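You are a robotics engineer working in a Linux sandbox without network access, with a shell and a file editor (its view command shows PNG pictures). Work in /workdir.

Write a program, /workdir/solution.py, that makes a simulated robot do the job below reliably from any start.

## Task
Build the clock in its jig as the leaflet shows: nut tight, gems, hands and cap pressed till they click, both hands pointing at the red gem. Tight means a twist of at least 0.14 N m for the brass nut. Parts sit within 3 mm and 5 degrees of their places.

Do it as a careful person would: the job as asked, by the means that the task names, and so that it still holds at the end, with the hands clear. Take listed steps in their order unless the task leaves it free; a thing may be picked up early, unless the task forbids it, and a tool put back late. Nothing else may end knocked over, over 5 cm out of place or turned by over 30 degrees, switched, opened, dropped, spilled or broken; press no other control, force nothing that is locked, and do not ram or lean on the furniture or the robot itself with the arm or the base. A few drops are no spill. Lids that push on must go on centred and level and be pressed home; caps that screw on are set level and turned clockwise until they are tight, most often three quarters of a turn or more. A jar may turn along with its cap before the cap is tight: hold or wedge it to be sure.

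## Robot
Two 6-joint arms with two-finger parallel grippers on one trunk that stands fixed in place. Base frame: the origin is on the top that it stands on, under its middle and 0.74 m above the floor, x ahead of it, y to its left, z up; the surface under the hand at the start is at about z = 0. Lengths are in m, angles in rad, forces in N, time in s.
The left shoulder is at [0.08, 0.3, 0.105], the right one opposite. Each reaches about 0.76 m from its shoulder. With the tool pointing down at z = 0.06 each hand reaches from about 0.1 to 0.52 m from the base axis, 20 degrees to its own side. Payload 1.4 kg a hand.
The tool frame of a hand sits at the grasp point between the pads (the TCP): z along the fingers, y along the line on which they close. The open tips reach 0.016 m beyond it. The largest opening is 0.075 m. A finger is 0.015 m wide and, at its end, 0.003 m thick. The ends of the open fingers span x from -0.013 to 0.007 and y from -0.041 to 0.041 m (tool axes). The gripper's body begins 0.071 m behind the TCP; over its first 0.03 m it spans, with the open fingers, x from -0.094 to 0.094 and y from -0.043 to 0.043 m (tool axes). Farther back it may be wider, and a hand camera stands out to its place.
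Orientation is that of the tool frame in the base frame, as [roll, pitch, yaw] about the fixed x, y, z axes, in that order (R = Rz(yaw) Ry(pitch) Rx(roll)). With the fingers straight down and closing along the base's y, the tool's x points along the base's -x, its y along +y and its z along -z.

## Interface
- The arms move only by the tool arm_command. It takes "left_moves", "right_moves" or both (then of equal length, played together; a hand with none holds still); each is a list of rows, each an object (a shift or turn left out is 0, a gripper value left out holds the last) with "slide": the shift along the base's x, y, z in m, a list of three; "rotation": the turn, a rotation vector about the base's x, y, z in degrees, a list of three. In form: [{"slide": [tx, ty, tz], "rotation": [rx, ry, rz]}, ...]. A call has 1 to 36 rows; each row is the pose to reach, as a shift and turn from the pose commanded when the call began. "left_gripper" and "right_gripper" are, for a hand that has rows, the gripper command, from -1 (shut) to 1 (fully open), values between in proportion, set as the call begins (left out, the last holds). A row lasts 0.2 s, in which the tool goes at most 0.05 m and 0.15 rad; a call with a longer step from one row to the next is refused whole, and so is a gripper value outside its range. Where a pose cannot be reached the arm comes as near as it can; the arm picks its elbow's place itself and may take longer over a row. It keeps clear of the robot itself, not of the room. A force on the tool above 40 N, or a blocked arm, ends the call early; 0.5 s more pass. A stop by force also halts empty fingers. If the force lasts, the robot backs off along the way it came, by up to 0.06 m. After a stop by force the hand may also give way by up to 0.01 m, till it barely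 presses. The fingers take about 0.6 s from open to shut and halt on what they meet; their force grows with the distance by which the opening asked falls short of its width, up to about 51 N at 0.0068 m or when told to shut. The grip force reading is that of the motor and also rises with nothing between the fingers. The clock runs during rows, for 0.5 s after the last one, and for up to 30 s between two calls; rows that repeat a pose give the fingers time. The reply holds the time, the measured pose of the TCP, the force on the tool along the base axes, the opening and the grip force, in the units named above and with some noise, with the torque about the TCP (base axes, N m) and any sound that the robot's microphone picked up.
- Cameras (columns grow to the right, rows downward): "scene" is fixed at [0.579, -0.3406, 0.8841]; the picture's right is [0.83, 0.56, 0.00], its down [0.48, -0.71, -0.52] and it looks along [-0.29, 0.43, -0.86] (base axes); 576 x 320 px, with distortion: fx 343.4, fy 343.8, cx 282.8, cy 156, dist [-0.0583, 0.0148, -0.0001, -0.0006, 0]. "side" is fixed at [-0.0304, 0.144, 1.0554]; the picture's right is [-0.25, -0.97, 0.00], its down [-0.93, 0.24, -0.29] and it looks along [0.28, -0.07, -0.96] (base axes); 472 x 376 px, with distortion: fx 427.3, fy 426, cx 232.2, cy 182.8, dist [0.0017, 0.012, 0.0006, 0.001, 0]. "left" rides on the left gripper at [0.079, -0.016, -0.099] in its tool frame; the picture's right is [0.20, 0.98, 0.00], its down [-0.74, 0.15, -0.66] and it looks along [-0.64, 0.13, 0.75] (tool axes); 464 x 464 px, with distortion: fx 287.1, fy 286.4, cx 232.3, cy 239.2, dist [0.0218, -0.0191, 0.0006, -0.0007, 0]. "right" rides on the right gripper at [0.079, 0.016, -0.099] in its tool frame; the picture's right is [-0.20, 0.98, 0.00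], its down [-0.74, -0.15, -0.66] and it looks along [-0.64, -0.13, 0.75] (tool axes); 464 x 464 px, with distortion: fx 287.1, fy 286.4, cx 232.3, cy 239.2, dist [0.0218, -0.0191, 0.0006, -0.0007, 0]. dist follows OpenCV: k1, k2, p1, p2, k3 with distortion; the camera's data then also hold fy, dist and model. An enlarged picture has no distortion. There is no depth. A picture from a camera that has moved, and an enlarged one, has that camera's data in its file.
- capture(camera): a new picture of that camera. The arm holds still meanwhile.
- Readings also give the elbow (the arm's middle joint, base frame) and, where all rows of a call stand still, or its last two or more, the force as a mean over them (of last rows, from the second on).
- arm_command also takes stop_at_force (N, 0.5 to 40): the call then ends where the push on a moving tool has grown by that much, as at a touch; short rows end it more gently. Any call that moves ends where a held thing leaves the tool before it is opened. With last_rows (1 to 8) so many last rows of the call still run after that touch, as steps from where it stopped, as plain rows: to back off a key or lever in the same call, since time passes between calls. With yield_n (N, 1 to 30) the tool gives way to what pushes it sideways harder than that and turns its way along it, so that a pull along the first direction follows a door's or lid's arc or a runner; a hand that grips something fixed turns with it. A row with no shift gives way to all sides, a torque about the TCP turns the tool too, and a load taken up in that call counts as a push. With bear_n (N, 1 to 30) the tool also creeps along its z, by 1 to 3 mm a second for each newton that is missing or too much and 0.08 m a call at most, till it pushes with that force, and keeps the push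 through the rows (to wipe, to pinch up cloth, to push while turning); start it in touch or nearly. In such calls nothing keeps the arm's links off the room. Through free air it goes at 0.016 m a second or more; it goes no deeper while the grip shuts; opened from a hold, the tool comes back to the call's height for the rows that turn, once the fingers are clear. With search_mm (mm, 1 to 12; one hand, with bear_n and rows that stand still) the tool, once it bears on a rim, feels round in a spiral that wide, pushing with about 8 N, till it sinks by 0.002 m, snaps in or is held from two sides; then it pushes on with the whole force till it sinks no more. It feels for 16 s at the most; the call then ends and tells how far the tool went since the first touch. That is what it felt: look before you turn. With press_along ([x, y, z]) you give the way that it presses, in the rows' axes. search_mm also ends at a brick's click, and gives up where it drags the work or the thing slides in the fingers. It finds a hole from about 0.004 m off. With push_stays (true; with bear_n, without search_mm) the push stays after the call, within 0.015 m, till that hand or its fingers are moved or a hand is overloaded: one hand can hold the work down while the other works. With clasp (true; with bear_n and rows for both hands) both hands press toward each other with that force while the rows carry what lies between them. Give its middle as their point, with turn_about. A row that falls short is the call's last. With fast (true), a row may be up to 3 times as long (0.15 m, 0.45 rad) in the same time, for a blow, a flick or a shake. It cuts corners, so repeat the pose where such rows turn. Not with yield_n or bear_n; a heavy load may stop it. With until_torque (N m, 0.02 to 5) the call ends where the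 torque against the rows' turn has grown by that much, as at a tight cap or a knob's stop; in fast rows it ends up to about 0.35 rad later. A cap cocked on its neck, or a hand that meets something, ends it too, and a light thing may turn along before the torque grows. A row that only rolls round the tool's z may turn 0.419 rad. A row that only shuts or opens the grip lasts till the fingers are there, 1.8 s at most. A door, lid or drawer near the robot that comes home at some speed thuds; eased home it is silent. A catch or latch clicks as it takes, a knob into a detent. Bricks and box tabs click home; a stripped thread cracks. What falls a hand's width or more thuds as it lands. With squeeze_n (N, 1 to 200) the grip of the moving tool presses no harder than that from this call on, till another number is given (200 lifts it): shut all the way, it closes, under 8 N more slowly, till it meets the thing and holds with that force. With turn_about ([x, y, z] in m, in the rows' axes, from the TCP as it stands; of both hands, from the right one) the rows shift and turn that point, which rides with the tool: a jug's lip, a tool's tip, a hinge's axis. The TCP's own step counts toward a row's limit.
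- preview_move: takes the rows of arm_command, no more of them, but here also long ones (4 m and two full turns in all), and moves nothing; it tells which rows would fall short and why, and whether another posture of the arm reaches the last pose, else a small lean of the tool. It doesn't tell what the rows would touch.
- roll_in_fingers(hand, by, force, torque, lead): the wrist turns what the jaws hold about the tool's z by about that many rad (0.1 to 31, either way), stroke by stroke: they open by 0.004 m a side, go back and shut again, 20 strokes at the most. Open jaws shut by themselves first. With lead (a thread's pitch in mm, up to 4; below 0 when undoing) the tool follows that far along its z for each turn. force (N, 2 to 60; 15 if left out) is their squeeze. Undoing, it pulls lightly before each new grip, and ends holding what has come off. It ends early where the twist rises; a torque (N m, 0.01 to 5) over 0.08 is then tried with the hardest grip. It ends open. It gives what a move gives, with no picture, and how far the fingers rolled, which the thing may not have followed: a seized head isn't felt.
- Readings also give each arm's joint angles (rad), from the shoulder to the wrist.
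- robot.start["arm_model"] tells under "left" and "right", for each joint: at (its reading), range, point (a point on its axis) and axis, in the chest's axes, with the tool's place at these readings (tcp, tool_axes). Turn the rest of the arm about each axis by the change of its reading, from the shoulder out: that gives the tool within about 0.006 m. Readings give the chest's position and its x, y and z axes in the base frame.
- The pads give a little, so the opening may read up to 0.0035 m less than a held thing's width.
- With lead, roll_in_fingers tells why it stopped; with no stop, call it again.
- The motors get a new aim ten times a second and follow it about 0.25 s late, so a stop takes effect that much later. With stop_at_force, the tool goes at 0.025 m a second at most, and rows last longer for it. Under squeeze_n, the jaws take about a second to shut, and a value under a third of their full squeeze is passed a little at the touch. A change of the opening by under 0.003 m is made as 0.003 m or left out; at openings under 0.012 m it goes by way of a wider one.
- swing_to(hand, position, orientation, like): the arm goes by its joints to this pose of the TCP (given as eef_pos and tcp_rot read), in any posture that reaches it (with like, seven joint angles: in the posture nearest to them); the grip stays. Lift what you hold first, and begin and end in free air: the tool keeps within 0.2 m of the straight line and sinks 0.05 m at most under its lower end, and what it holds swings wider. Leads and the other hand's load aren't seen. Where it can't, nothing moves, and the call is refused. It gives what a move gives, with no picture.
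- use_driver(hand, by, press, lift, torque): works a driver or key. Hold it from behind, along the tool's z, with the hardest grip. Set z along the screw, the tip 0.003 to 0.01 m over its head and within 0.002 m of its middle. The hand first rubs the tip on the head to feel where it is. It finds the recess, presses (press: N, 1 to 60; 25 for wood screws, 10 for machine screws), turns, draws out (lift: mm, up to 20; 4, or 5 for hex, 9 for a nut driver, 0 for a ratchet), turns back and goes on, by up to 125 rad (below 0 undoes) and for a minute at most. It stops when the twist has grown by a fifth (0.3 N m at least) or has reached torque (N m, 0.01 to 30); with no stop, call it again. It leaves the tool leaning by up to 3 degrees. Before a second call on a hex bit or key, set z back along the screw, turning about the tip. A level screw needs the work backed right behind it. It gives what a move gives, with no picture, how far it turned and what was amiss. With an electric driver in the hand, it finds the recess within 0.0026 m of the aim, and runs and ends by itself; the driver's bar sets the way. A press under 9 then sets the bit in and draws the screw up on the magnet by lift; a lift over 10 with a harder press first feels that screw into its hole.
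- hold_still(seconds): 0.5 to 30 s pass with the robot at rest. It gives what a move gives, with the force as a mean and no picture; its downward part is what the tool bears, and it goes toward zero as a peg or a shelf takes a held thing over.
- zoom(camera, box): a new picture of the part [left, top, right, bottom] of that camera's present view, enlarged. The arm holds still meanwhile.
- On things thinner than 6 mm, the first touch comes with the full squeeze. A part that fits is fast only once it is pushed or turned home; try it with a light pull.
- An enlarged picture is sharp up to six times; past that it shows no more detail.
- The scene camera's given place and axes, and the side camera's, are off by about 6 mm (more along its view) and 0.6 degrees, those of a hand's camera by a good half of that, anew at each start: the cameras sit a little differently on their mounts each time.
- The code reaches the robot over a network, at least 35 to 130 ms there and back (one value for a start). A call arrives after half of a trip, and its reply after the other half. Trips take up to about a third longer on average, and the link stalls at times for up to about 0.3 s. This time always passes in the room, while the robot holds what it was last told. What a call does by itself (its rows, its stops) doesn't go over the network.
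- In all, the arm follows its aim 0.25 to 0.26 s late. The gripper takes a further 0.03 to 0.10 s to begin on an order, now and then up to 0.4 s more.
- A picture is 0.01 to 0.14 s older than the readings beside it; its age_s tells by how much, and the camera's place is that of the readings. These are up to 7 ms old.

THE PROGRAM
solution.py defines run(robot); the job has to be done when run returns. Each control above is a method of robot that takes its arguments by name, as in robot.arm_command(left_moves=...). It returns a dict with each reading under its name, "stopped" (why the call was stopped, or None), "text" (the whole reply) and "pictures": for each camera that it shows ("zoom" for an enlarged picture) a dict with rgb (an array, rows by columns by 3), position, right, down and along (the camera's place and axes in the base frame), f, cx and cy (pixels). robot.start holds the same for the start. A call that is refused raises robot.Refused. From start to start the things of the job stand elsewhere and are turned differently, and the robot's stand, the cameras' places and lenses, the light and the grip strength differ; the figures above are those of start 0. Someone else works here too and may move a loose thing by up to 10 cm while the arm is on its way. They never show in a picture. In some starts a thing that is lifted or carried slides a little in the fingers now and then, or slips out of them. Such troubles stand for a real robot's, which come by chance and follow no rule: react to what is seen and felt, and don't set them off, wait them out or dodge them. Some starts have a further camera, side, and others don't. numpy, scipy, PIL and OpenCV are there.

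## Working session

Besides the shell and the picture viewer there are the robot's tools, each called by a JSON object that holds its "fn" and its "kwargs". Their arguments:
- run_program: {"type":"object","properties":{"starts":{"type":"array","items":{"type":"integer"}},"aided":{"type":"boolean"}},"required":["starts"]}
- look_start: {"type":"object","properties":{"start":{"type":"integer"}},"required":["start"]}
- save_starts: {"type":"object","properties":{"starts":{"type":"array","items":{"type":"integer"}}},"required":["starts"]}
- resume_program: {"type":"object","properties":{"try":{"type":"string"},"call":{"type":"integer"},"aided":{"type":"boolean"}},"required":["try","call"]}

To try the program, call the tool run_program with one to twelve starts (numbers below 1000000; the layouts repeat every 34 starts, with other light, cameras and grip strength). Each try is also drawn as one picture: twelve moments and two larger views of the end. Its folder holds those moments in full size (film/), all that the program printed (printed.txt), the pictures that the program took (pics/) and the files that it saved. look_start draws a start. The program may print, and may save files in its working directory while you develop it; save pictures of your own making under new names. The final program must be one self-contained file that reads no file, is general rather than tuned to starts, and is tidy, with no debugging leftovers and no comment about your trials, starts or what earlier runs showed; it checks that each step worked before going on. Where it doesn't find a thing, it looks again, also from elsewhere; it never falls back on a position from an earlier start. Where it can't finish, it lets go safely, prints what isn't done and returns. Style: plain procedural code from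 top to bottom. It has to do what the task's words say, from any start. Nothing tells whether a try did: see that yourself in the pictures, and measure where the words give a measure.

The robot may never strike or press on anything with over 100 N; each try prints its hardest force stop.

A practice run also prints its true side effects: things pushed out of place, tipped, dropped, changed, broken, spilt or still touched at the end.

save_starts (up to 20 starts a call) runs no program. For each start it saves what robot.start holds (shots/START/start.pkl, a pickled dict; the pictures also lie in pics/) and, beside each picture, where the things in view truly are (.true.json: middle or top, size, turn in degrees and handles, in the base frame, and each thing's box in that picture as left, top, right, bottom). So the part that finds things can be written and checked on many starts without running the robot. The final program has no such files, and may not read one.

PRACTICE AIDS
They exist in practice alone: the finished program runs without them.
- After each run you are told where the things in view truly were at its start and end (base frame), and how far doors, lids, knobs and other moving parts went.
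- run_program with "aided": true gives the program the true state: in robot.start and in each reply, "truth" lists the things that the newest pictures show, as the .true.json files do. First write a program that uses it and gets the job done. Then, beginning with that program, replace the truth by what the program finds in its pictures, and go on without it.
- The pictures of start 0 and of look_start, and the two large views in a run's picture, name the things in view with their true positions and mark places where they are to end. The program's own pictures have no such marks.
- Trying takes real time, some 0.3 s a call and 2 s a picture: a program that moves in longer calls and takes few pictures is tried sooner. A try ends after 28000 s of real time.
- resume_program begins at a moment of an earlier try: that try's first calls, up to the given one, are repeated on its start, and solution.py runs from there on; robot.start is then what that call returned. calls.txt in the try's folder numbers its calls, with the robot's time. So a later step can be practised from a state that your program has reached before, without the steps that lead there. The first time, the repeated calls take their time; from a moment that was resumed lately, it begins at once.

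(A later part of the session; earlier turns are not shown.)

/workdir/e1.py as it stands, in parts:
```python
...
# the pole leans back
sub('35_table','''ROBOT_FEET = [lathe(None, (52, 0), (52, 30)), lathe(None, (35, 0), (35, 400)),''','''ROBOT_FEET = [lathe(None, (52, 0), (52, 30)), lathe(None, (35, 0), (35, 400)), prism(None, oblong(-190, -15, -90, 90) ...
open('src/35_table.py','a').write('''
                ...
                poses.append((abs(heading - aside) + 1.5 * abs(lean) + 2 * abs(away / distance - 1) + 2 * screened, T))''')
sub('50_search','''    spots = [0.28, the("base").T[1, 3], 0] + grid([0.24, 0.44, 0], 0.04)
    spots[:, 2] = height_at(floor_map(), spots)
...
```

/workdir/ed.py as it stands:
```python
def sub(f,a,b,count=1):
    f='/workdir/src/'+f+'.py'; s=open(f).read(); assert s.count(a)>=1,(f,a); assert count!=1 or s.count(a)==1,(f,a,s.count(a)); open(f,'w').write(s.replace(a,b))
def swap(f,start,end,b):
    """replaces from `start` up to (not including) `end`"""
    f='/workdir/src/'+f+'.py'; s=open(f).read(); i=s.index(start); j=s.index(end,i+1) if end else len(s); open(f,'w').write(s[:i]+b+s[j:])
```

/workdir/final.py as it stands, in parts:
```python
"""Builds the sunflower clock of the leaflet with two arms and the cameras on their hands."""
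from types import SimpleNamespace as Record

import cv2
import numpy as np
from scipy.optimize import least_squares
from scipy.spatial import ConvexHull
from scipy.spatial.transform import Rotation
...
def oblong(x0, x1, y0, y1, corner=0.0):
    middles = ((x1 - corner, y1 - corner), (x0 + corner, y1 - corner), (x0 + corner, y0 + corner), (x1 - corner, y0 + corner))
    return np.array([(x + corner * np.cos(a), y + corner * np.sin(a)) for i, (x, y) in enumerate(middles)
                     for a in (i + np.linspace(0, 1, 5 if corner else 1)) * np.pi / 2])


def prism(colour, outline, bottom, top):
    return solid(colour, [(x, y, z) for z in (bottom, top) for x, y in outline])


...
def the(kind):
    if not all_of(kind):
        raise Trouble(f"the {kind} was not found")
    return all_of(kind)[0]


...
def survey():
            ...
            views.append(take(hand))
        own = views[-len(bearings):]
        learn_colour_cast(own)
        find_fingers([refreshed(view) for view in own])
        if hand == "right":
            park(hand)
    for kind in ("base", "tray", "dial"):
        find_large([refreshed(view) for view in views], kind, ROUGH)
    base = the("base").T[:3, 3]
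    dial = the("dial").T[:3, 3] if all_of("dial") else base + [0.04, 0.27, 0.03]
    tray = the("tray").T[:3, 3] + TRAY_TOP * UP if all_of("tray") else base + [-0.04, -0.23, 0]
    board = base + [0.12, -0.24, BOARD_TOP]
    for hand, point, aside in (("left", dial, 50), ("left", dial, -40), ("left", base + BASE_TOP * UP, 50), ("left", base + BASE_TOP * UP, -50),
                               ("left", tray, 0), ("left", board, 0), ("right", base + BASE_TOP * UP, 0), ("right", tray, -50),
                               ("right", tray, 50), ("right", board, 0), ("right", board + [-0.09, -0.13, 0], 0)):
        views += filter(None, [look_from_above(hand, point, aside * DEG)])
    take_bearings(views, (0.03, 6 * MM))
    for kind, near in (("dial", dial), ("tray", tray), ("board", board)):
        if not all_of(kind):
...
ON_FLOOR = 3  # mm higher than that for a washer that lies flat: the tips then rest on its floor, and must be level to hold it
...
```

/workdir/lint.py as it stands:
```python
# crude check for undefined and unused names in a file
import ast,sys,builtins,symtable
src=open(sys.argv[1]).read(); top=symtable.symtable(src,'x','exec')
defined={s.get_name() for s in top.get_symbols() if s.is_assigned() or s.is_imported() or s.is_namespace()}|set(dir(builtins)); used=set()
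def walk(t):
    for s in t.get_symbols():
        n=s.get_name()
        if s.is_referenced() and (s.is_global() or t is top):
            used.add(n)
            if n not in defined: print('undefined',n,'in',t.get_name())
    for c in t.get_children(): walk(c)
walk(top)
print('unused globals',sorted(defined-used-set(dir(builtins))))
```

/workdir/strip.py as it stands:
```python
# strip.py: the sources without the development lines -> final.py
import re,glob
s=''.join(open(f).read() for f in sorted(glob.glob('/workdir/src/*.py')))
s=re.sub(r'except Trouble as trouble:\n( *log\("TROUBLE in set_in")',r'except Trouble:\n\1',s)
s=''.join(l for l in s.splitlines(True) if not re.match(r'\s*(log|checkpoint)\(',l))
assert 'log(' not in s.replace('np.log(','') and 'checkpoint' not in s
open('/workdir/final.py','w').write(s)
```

View /workdir/runs/045_start143/film.png

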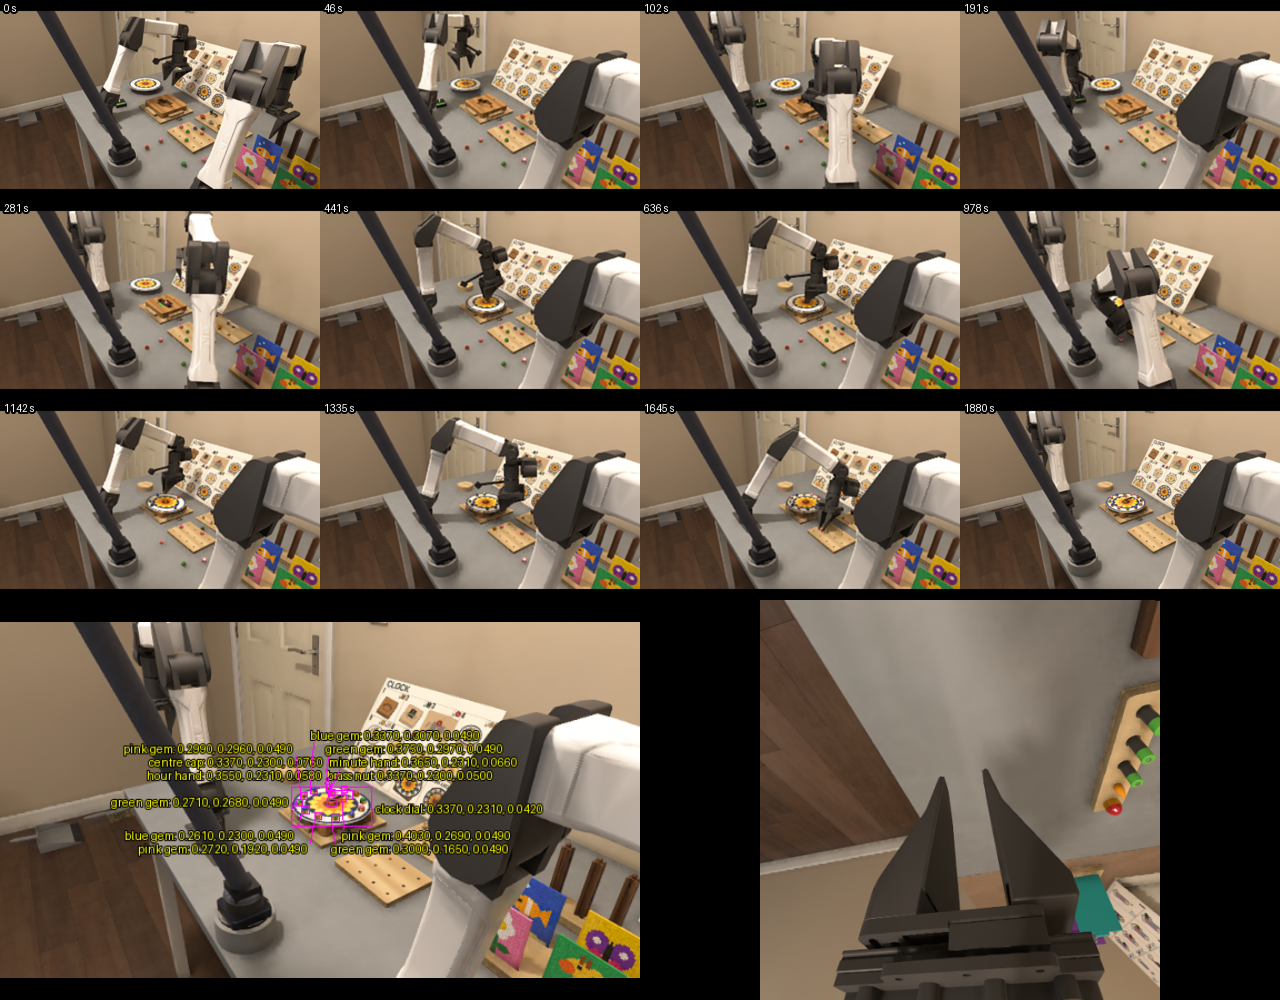

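```bash
cd /workdir && python3 strip.py && awk 'length>160 {print FILENAME": "FNR": "$0}' final.py; grep -h -o "'heard': '[^']*'" runs/045_*/log.txt | sort | uniq -c; sed -n '/^# -* \(the \)\?small/,/^# -* looking round/p' final.py | head -5; cat src/45_small.py | grep -v '^\s*log('
```

```text
final.py: 627:              prism(None, oblong(-80, 400, -900, -437), 0, 18), prism(None, oblong(-70, 400, -900, -451), 0, 135), prism(None, oblong(110, 400, -900, -451), 0, 175)],
final.py: 1324:                     ways += [(cost + max(0.4 * higher, 0.1 * higher) + 0.25 * abs(lean) * (higher == ON_FLOOR) + 0.04 * (15 - spare), hand, azimuth, lean, higher, spare)
      4 'heard': 'pop'
    184 'heard': 'snap'
      1 'heard': 'thud'


# ---------------------------------------------------------------- finding the small parts

GEMS = ("red gem", "blue gem", "green gem", "pink gem", "gem")  # the last is one whose colour does not show
TUMBLING = GEMS + ("cap",)
POINTED = ("movement", "hour hand", "minute hand")
# The tilts in degrees at which the parts may rest.
SMALL = {**dict.fromkeys(POINTED + ("rubber washer", "steel washer", "nut"), [0]), **dict.fromkeys(GEMS, [0, 31, 90, 118, 134, 180]),
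         "cap": [0, 90, 125, 180]}
# The colours by which parts are first spotted, with the least and most square mm of it and the kinds that it may be.
SEEDS = {"label": (150, 1000, ["movement"]), "rubber": (200, 700, ["rubber washer"]), "steel": (100, 500, ["steel washer"]),
         "black": (150, 900, ["hour hand"]), "pale": (150, 900, ["minute hand"]), "purple": (12, 200, ["cap"]),
         **{kind.split()[0]: (12, 300, [kind]) for kind in GEMS[:4]}, "brass": (50, 700, ["nut", "cap", "gem"])}

false_sightings = []


def waist(kind):
    """The middle of the band by which the part is gripped, in its own frame."""
    return UP * {"movement": 25, "rubber washer": 2, "steel washer": 1}.get(kind, 4) * MM


def centre(thing):
    return placed(thing.T, waist(thing.kind))


def floor_map():
    return height_map([thing for thing in things if thing.kind not in SMALL])


def waist_height(kind, rotation, floor, point):
    """How high the waist of the part is when it rests on the floor near the point."""
    in_hole = kind in GEMS and rotation[2, 2] > 0.97 and floor > BOARD_TOP + MM and any(
        np.linalg.norm((placed(tray.T, np.array(TRAY_HOLES) * MM) - point)[:, :2], axis=1).min() < 0.015 for tray in all_of("tray"))
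    return floor + rotation[2] @ waist(kind) - (0 if in_hole else np.min(corners_of(kind) @ rotation[2]))


def by_waist(kind, rotation, point):
    return pose(rotation, point - rotation @ waist(kind))


def floors_behind(view, kind, point, floors):
    """The heights of the floors on which the part may rest if it lies on the line of sight to the point."""
    def under(point, reach=5 * MM):
        return height_at(floors, point + grid([reach, reach, 0], 5 * MM))

    if kind not in TUMBLING:
        return [np.median(under(point)) if kind == "movement" else under(point).max()]
    if kind == "cap" and abs(height_at(floors, on_plane(view, project(view, point), POST_TOP + 5 * MM)[0]) - POST_TOP) < MM:
        return [POST_TOP]
    met = [floor for floor in np.unique(under(point, 0.03))
           if abs(floor + 7 * MM - point[2]) < 0.026 and floor in under(on_plane(view, project(view, point), floor + 7 * MM))]
    return met or [np.median(under(point))]


def ways_to_rest(view, kind, point, floors, like=None):
    """The poses in which the part may lie on the line of sight to the point; for a clock hand, turned about like that pose."""
    turns = [turn(UP * yaw * DEG) @ turn([0, tilt * DEG, 0]) for tilt in SMALL[kind]
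             for yaw in range(0, 360, 8 if kind in POINTED else 20 if tilt % 180 else 360)]
    if like is not None and "hand" in kind:
        turns = [R for R in turns if abs(wrap(yaw_of(R) - yaw_of(like))) < 20 * DEG]
    return [by_waist(kind, R, on_plane(view, project(view, point), waist_height(kind, R, floor, point))[0])
            for floor in floors_behind(view, kind, point, floors) for R in turns]


def overlay(view, kind, starts, reach):
    """Slides a drawing of each start over the picture. For each: the share of it that its colours fill, and the pose there."""
    middle, span = placed(starts[0], waist(kind)), np.linalg.norm(corners_of(kind) - waist(kind), axis=1).max()
    size = pixel_size(view, middle)
    grain = max(min(span / 26, 1 * MM), reach / 60)
    zoom = size / grain
    half, slide = int(1.3 * span / size * zoom) + 4, int(reach / size * zoom) + 1
    offsets = np.arange(-half - slide, half + slide + 1) / zoom
    pixels = (project(view, middle) + np.stack(np.meshgrid(offsets, offsets), -1)).astype(np.float32)
    rgb = cv2.remap(cv2.GaussianBlur(view.rgb, (0, 0), 0.4 / min(zoom, 1)), pixels, None, cv2.INTER_LINEAR, borderMode=cv2.BORDER_REPLICATE)
    counts = cv2.remap(open_pixels(view), pixels, None, cv2.INTER_NEAREST)
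    colours = sorted({piece.colour for piece in SHAPES[kind]} - {None})
    if counts.any():
        rgb[counts == 0] = np.median(rgb[counts > 0], axis=0)
    window = 2 * [int(0.022 / grain)]
    likes = [likeness(rgb, colour, window) for colour in colours]
    glare = np.clip(rgb.min(-1) - 2, -1, 0)
    if kind in TUMBLING:
        glare = 1.5 * likeness(rgb, "pale", window) * np.clip(4 * rgb.mean(-1) - 4.4, 0, 1) - 1
    votes = [np.clip(4 * (like - min(np.percentile(like * counts, 72 if reach and kind in TUMBLING else 50), 0.5)) - 1, glare, 1) * counts for like in likes]
    results = []
    for T in starts:
        drawing, anchor = np.zeros((2 * half + 1, 2 * half + 1), np.uint8), placed(T, waist(kind))
        from_above = (view.eye - anchor) @ T[:3, 2] > 0
        for piece in SHAPES[kind] if from_above else [piece for piece in SHAPES[kind][::-1] if piece.planes is not None]:
            corners = ((project(view, placed(T, piece.points)) - project(view, anchor)) * zoom * 0.97 + half) * 16
            cv2.fillConvexPoly(drawing, cv2.convexHull(corners.astype(np.int32)), (colours + [None]).index(piece.colour) + 1, cv2.LINE_8, 4)
        total = 0
        for i, vote in enumerate(votes):
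            region = (drawing == i + 1).astype(np.float32)
            ring = cv2.dilate(region, np.ones((5, 5), np.uint8)) - region
            total = total + cv2.matchTemplate(vote, region, cv2.TM_CCORR) - cv2.matchTemplate(np.maximum(vote, 0), ring, cv2.TM_CCORR)
        best = np.array(np.unravel_index(total.argmax(), total.shape)[::-1])
        results.append((total.max(), np.sum((drawing > 0) & (drawing <= len(colours))), shifted(T, view.T[:3, :2] @ (best - slide) * size / zoom)))
    area = max(np.mean([area for _, area, _ in results]), 1)
    return sorted(((total / area, T) for total, _, T in results), key=lambda entry: -entry[0])


def trace(view, kind, starts, reach):
    """Slides the outline of a clock hand over the picture's sharp edges, turning it a little. Gives what overlay gives."""
    turned = [T @ level((0, 0, 0), a * DEG) for T in starts for a in (-2.7, 0, 2.7)]
    return match(view, SHAPES[kind], turned, grid([reach, reach, 0], 0.8 * MM), 0.8 * MM, 100, contrast)


def grounded(view, found, floors):
    """The found pose, slid along the line of sight onto the likeliest floor."""
    point, R = centre(found), found.T[:3, :3]
    doubt = 2 * MM + 10 * pixel_size(view, point)
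    options = []
    for floor in np.unique(height_at(floors, point + grid([0.024, 0.024, 0], 3 * MM))):
        moved = on_plane(view, project(view, point), waist_height(found.kind, R, floor, point))[0]
        over = np.any(height_at(floors, moved + grid([3 * MM, 3 * MM, 0], 3 * MM)) == floor)
        options.append((((moved[2] - point[2]) / doubt) ** 2 + 12 * (not over) - min(floor, 0.05) / (6 * MM), moved))
    return by_waist(found.kind, R, min(options, key=lambda option: option[0])[1])


def fit_small(view, kind, T, slack, reach, axes=np.eye(3), expected=None, size_doubt=0.01, plain=False):
    """Fits the part about its waist; plain: to edges of any colour. The score tells how well its colours fill its outline."""
    offset = pose(None, waist(kind))
    shape = [Record(colour=None if plain else piece.colour, points=piece.points - waist(kind),
                    planes=None if piece.planes is None else piece.planes @ offset) for piece in SHAPES[kind]]
    found = fit([view], shape, T @ offset, slack, reach, axes, 200, None if expected is None else expected @ offset, size_doubt)
    found.T, found.kind = found.T @ inverse(offset), kind
    found.score = overlay(view, kind, [found.T], 0)[0][0]
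    return found


def kind_by_dome(view, T):
    """The kind of the gem at T by the colour of its dome, or "gem" where that is in doubt."""
    dome = np.concatenate([circle(r * MM, z * MM) for r, z in ((7.1, 9.6), (6.2, 11.4), (4.6, 13), (2, 13.4))])
    points = placed(T, dome[~blocked(placed(inverse(T), view.eye), dome, SHAPES["gem"], -0.05 * MM)])
    points = points[in_sight(view, points)]
    rgb = sample(view, project(view, points)[None]) if len(points) else np.ones((1, 1, 3))
    rgb = rgb[likeness(rgb, "jewel") > 0.6]
    if len(rgb) < max(5, 0.3 * len(points)):
        return "gem"
    red, green, blue = np.median(rgb / rgb.max(1, keepdims=True), axis=0)
    if red < max(green, blue):
        return "green gem" if green > blue else "blue gem"
    paleness, doubt = 2 * blue - green - 0.54, 0.11 * np.sin(min(tilt_of(T), np.pi / 2))
    if paleness > doubt or any(thing.fixed for thing in all_of("red gem")):
        return "pink gem"
    return "red gem" if paleness < -doubt else "gem"


def both_ways_round(view, T, floor):
    """The two poses of the movement on the floor in which its label shows as it does at T."""
    label = SHAPES["movement"][1].points.mean(0)
    seen = on_plane(view, project(view, placed(T, label)), floor + label[2])[0]
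    return [level(seen, yaw_of(T) + half) @ pose(None, -label) for half in (0, np.pi)]


def locate(view, kind, starts, reach, floors):
    """The best fit of a resting part that lies within reach of one of these poses, or None. sunk: how far under its floor it seems."""
    sharp = pixel_size(view, starts[0][:3, 3]) < 0.35 * MM
    shiny = sharp and kind in TUMBLING
    ranked = trace(view, kind, starts, reach) if sharp and "hand" in kind else overlay(view, kind, starts, reach)
    if ranked[0][0] < (-0.5 if shiny else 0.12):
        return None
    tilt = 4 * DEG if sharp and kind not in POINTED else 0.5 * DEG
    tries = [(T, tilt, 0.0) for _, T in ranked[:3 if sharp else 1]]
    if kind == "movement":
        tries += [(T, tilt, 0.0) for T in both_ways_round(view, ranked[0][1], starts[0][2, 3])]
    if shiny:
        ranked = overlay(view, kind, ways_to_rest(view, kind, placed(ranked[0][1], waist(kind)), floors), 6 * MM)
        by_tilt_and_floor = {(round(tilt_of(T), 2), round(placed(inverse(view.T) @ T, waist(kind))[2], 3)): T
                             for score, T in ranked[::-1] if score > ranked[0][0] - 0.5}
        tries = [(T, 0.4 * DEG, 0.0) for T in [ranked[1][1], *by_tilt_and_floor.values()]] + [(ranked[0][1], 6 * DEG, 0.15)]
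    fits = [(fit_small(view, kind, T, [free, free, 10 * DEG] + [4 * MM if sharp else 1 * MM] * 3, (2.2 if kind in POINTED else 1.5) * MM,
                       size_doubt=0.005, plain=shiny), handicap) for T, free, handicap in tries]
    found = max(fits, key=lambda entry: entry[0].quality + 0.6 * entry[0].score - entry[1])[0]
    resting = grounded(view, found, floors)
    slack = [0.4 * DEG if shiny else 0.3 * tilt] * 2 + [10 * DEG, 8 * MM, 8 * MM, (2.5 if sharp else 1) * MM]
    found = fit_small(view, kind, found.T if sharp else resting, slack, 1.2 * MM, expected=resting, size_doubt=0.01 if sharp else 0.025, plain=shiny)
    found.sunk = (resting - found.T)[2] @ [*waist(kind), 1]
    if shiny and abs(found.sunk) > 5 * MM:
        found.T, found.sunk, found.quality = resting, 0.0, found.quality - 0.15
    if kind in GEMS:
        found.kind = kind_by_dome(view, found.T)
    if shiny:
        least, fill = 0.68 if centre(found)[2] > BASE_TOP and found.kind not in GEMS[:4] else 0.5, 0.0
    else:
        least, fill = 0.25 if kind in GEMS[:4] + ("cap",) else 0.55 if "hand" in kind and not sharp else 0.45, 0.15
    return found if found.quality > least and found.score > fill and share_in_sight(view, SHAPES[kind], found.T) > (0.5 if sharp else 0.7) else None


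def examine(view, thing, reach, floors):
    """The part that a close view shows within reach of the thing, or None. Gems and the cap may have been taken for each other."""
    kinds = [thing.kind] if thing.kind not in TUMBLING else ["gem"] if all_of("cap") and thing.kind != "cap" else ["gem", "cap"]
    fits = [locate(view, kind, ways_to_rest(view, kind, centre(thing), floors, thing.T), reach, floors) for kind in kinds]
    return max((found for found in fits if found and found.quality > 0.4), key=lambda found: found.quality + 0.5 * found.score, default=None)


def noted_near(view, point, radius):
    """The parts that are noted close to the line of sight to the point."""
    ray = unit(point - view.eye)
    return [thing for thing in things if thing.kind in SMALL and any(
        np.linalg.norm(np.cross(placed(thing.T, piece.points.mean(0)) - view.eye, ray)) < radius for piece in SHAPES[thing.kind])]


def find_small(views, fallen=()):
    """Notes the parts that the views show, going by the clearest sightings first. Only the fallen kinds are sought on the clock."""
    def wanted(kinds):
        return [kind for kind in kinds if kind in GEMS or not all_of(kind)]

    floors = floor_map()
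    seeds = [(colour == "brass", pixel_size(view, seed) / unit(view.eye - seed)[2], view, kinds, seed) for view in views
             for colour, (least, most, kinds) in SEEDS.items() if wanted(kinds)
             for seed in patches(view, colour, 0.016, least, most) if pixel_size(view, seed) < 1.15 * MM]
    for only_brass, _, view, kinds, seed in sorted(seeds, key=lambda entry: entry[:2]):
        highest = 0.05 if set(kinds) & set(fallen) else 0.02
        by_leaflet = only_brass and seed[0] > the("base").T[0, 3] + 0.16
        if by_leaflet or height_at(floors, seed) > highest or noted_near(view, seed, 11 * MM) and kinds != ["movement"]:
            continue
        fits = [locate(view, kind, ways_to_rest(view, kind, seed, floors), 0.036 if kind in POINTED else 0.007, floors) for kind in wanted(kinds)]
        found = max(filter(None, fits), key=lambda found: found.quality + found.score, default=None)
        if found and found.kind == "movement":
            for shaft_taken_for_a_part in noted_near(view, centre(found), 12 * MM):
                forget(shaft_taken_for_a_part)
        if not found or found.T[2, 3] > highest + 0.015 or noted_near(view, centre(found), 9 * MM):
            continue
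        mistaken = sum(np.linalg.norm(centre(found) - place) < 0.012 for place in false_sightings) > 1
        if not mistaken and (found.quality > 0.38 or found.T[2, 3] < 0.035):
            note("gem" if only_brass and found.kind == "cap" else found.kind, shifted(found.T, found.sunk * UP))
```

```bash
cd /workdir && grep -l "'thud'" runs/045_*/log.txt; grep -h -B2 -A2 "'thud'" runs/045_*/log.txt | cut -c1-220; cat > e.py <<'E'
from ed import *
sub('35_table','''             prism(None, oblong(-80, 400, -900, -437), 0, 18), prism(None, oblong(-70, 400, -900, -451), 0, 135), prism(None, oblong(110, 400, -900, -451), 0, 175)],
''','''             *[prism(None, oblong(near, 400, -900, side), 0, top) for near, side, top in ((-80, -437, 18), (-70, -451, 135), (110, -451, 175))]],
''')
sub('60_plan','''                    ways += [(cost + max(0.4 * higher, 0.1 * higher) + 0.25 * abs(lean) * (higher == ON_FLOOR) + 0.04 * (15 - spare), hand, azimuth, lean, higher, spare)
                             for higher in heights for spare in (15, 9, 6) if cost < np.inf]
''','''                    ways += [(cost + max(0.4 * higher, 0.1 * higher) + 0.25 * abs(lean) * (higher == ON_FLOOR) + 0.04 * (15 - spare),
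                              hand, azimuth, lean, higher, spare) for higher in heights for spare in (15, 9, 6) if cost < np.inf]
''')
sub('50_search','''    base = the("base").T[:3, 3]
    dial =''','''    base = the("base").T[:3, 3]
    # Only points to aim the cameras at: what the sweep did not show is first looked for beside the jig, then searched for everywhere.
    dial =''')
sub('10_geometry','''"""Builds the sunflower clock of the leaflet with two arms and the cameras on their hands."""
''','''"""Builds the sunflower clock of the leaflet with two arms and the cameras on their hands.

It first looks over the table, calibrates the arms on what it sees and notes where everything lies. Then it takes the
leaflet's steps in order. Each part is looked at before it is gripped and again in the fingers, is lined up with its seat
by sight and let in by feel. A step counts as done once the click, the twist or a picture shows it; else it is tried again.
"""
''')
sub('90_job','''    except Trouble as trouble:
        print(f"Stopped, because {trouble}.")
''','''    except Exception as trouble:  # whatever has gone wrong, the hands are still to be cleared
        print(f"Stopped: {trouble}.")
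''')
E
python3 e.py && python3 strip.py && cp final.py solution.py && python3 -m py_compile solution.py && python3 lint.py solution.py; grep -n -i "open(\|pickle\|truth\|start [0-9]\|trial\|debug\|earlier\|todo" solution.py; grep -c "print(" solution.py; tail -22 solution.py; md5sum solution.py; rm -rf src_046; cp -r src src_046
```

```text
runs/045_start140/log.txt
[834 2263s] gap pink gem 200 14.6
[836 2264s] in hand pink gem q 0.71 s 0.65 r[-0.0, -0.6, -0.0] s[-0.8, 0.1, 0.2] [1.4, 0.1, 14.4]
[837 2266s]   > arm_command {} {'stopped': 'stopped in row 9 (left hand): the held thing left the tool; the commanded pose is now the measured one', 'heard': 'thud', 'stopped in row 9 (left hand)': 'the held thing left t
[837 2266s] TROUBLE pink gem stopped in row 9 (left hand): the held thing left the tool; the commanded pose is now the measured one
[843 2278s] search ['pink gem', 'gem'] [120.0, -92.8, 0.0] 1 []
unused globals ['_', 'run']
7
                if holding[hand] and still_held(holding[hand]):
                    lay_down(holding[hand])
                park(hand)
                break
            except Trouble as trouble:
                print(f"{hand} hand: {trouble}")


def run(given):
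    global robot
    robot = given
    take_readings(robot.start)
    left_to_do = list(JOB)
    try:
        survey()
        while left_to_do:
            do(left_to_do[0])
            left_to_do.pop(0)
    except Exception as trouble:  # whatever has gone wrong, the hands are still to be cleared
        print(f"Stopped: {trouble}.")
    clear_hands()
    print("Not done: " + ", ".join(flaws + left_to_do) if flaws + left_to_do else "The clock is built.")
42c0ed2d976d96d19df4495af472882e  solution.py
```

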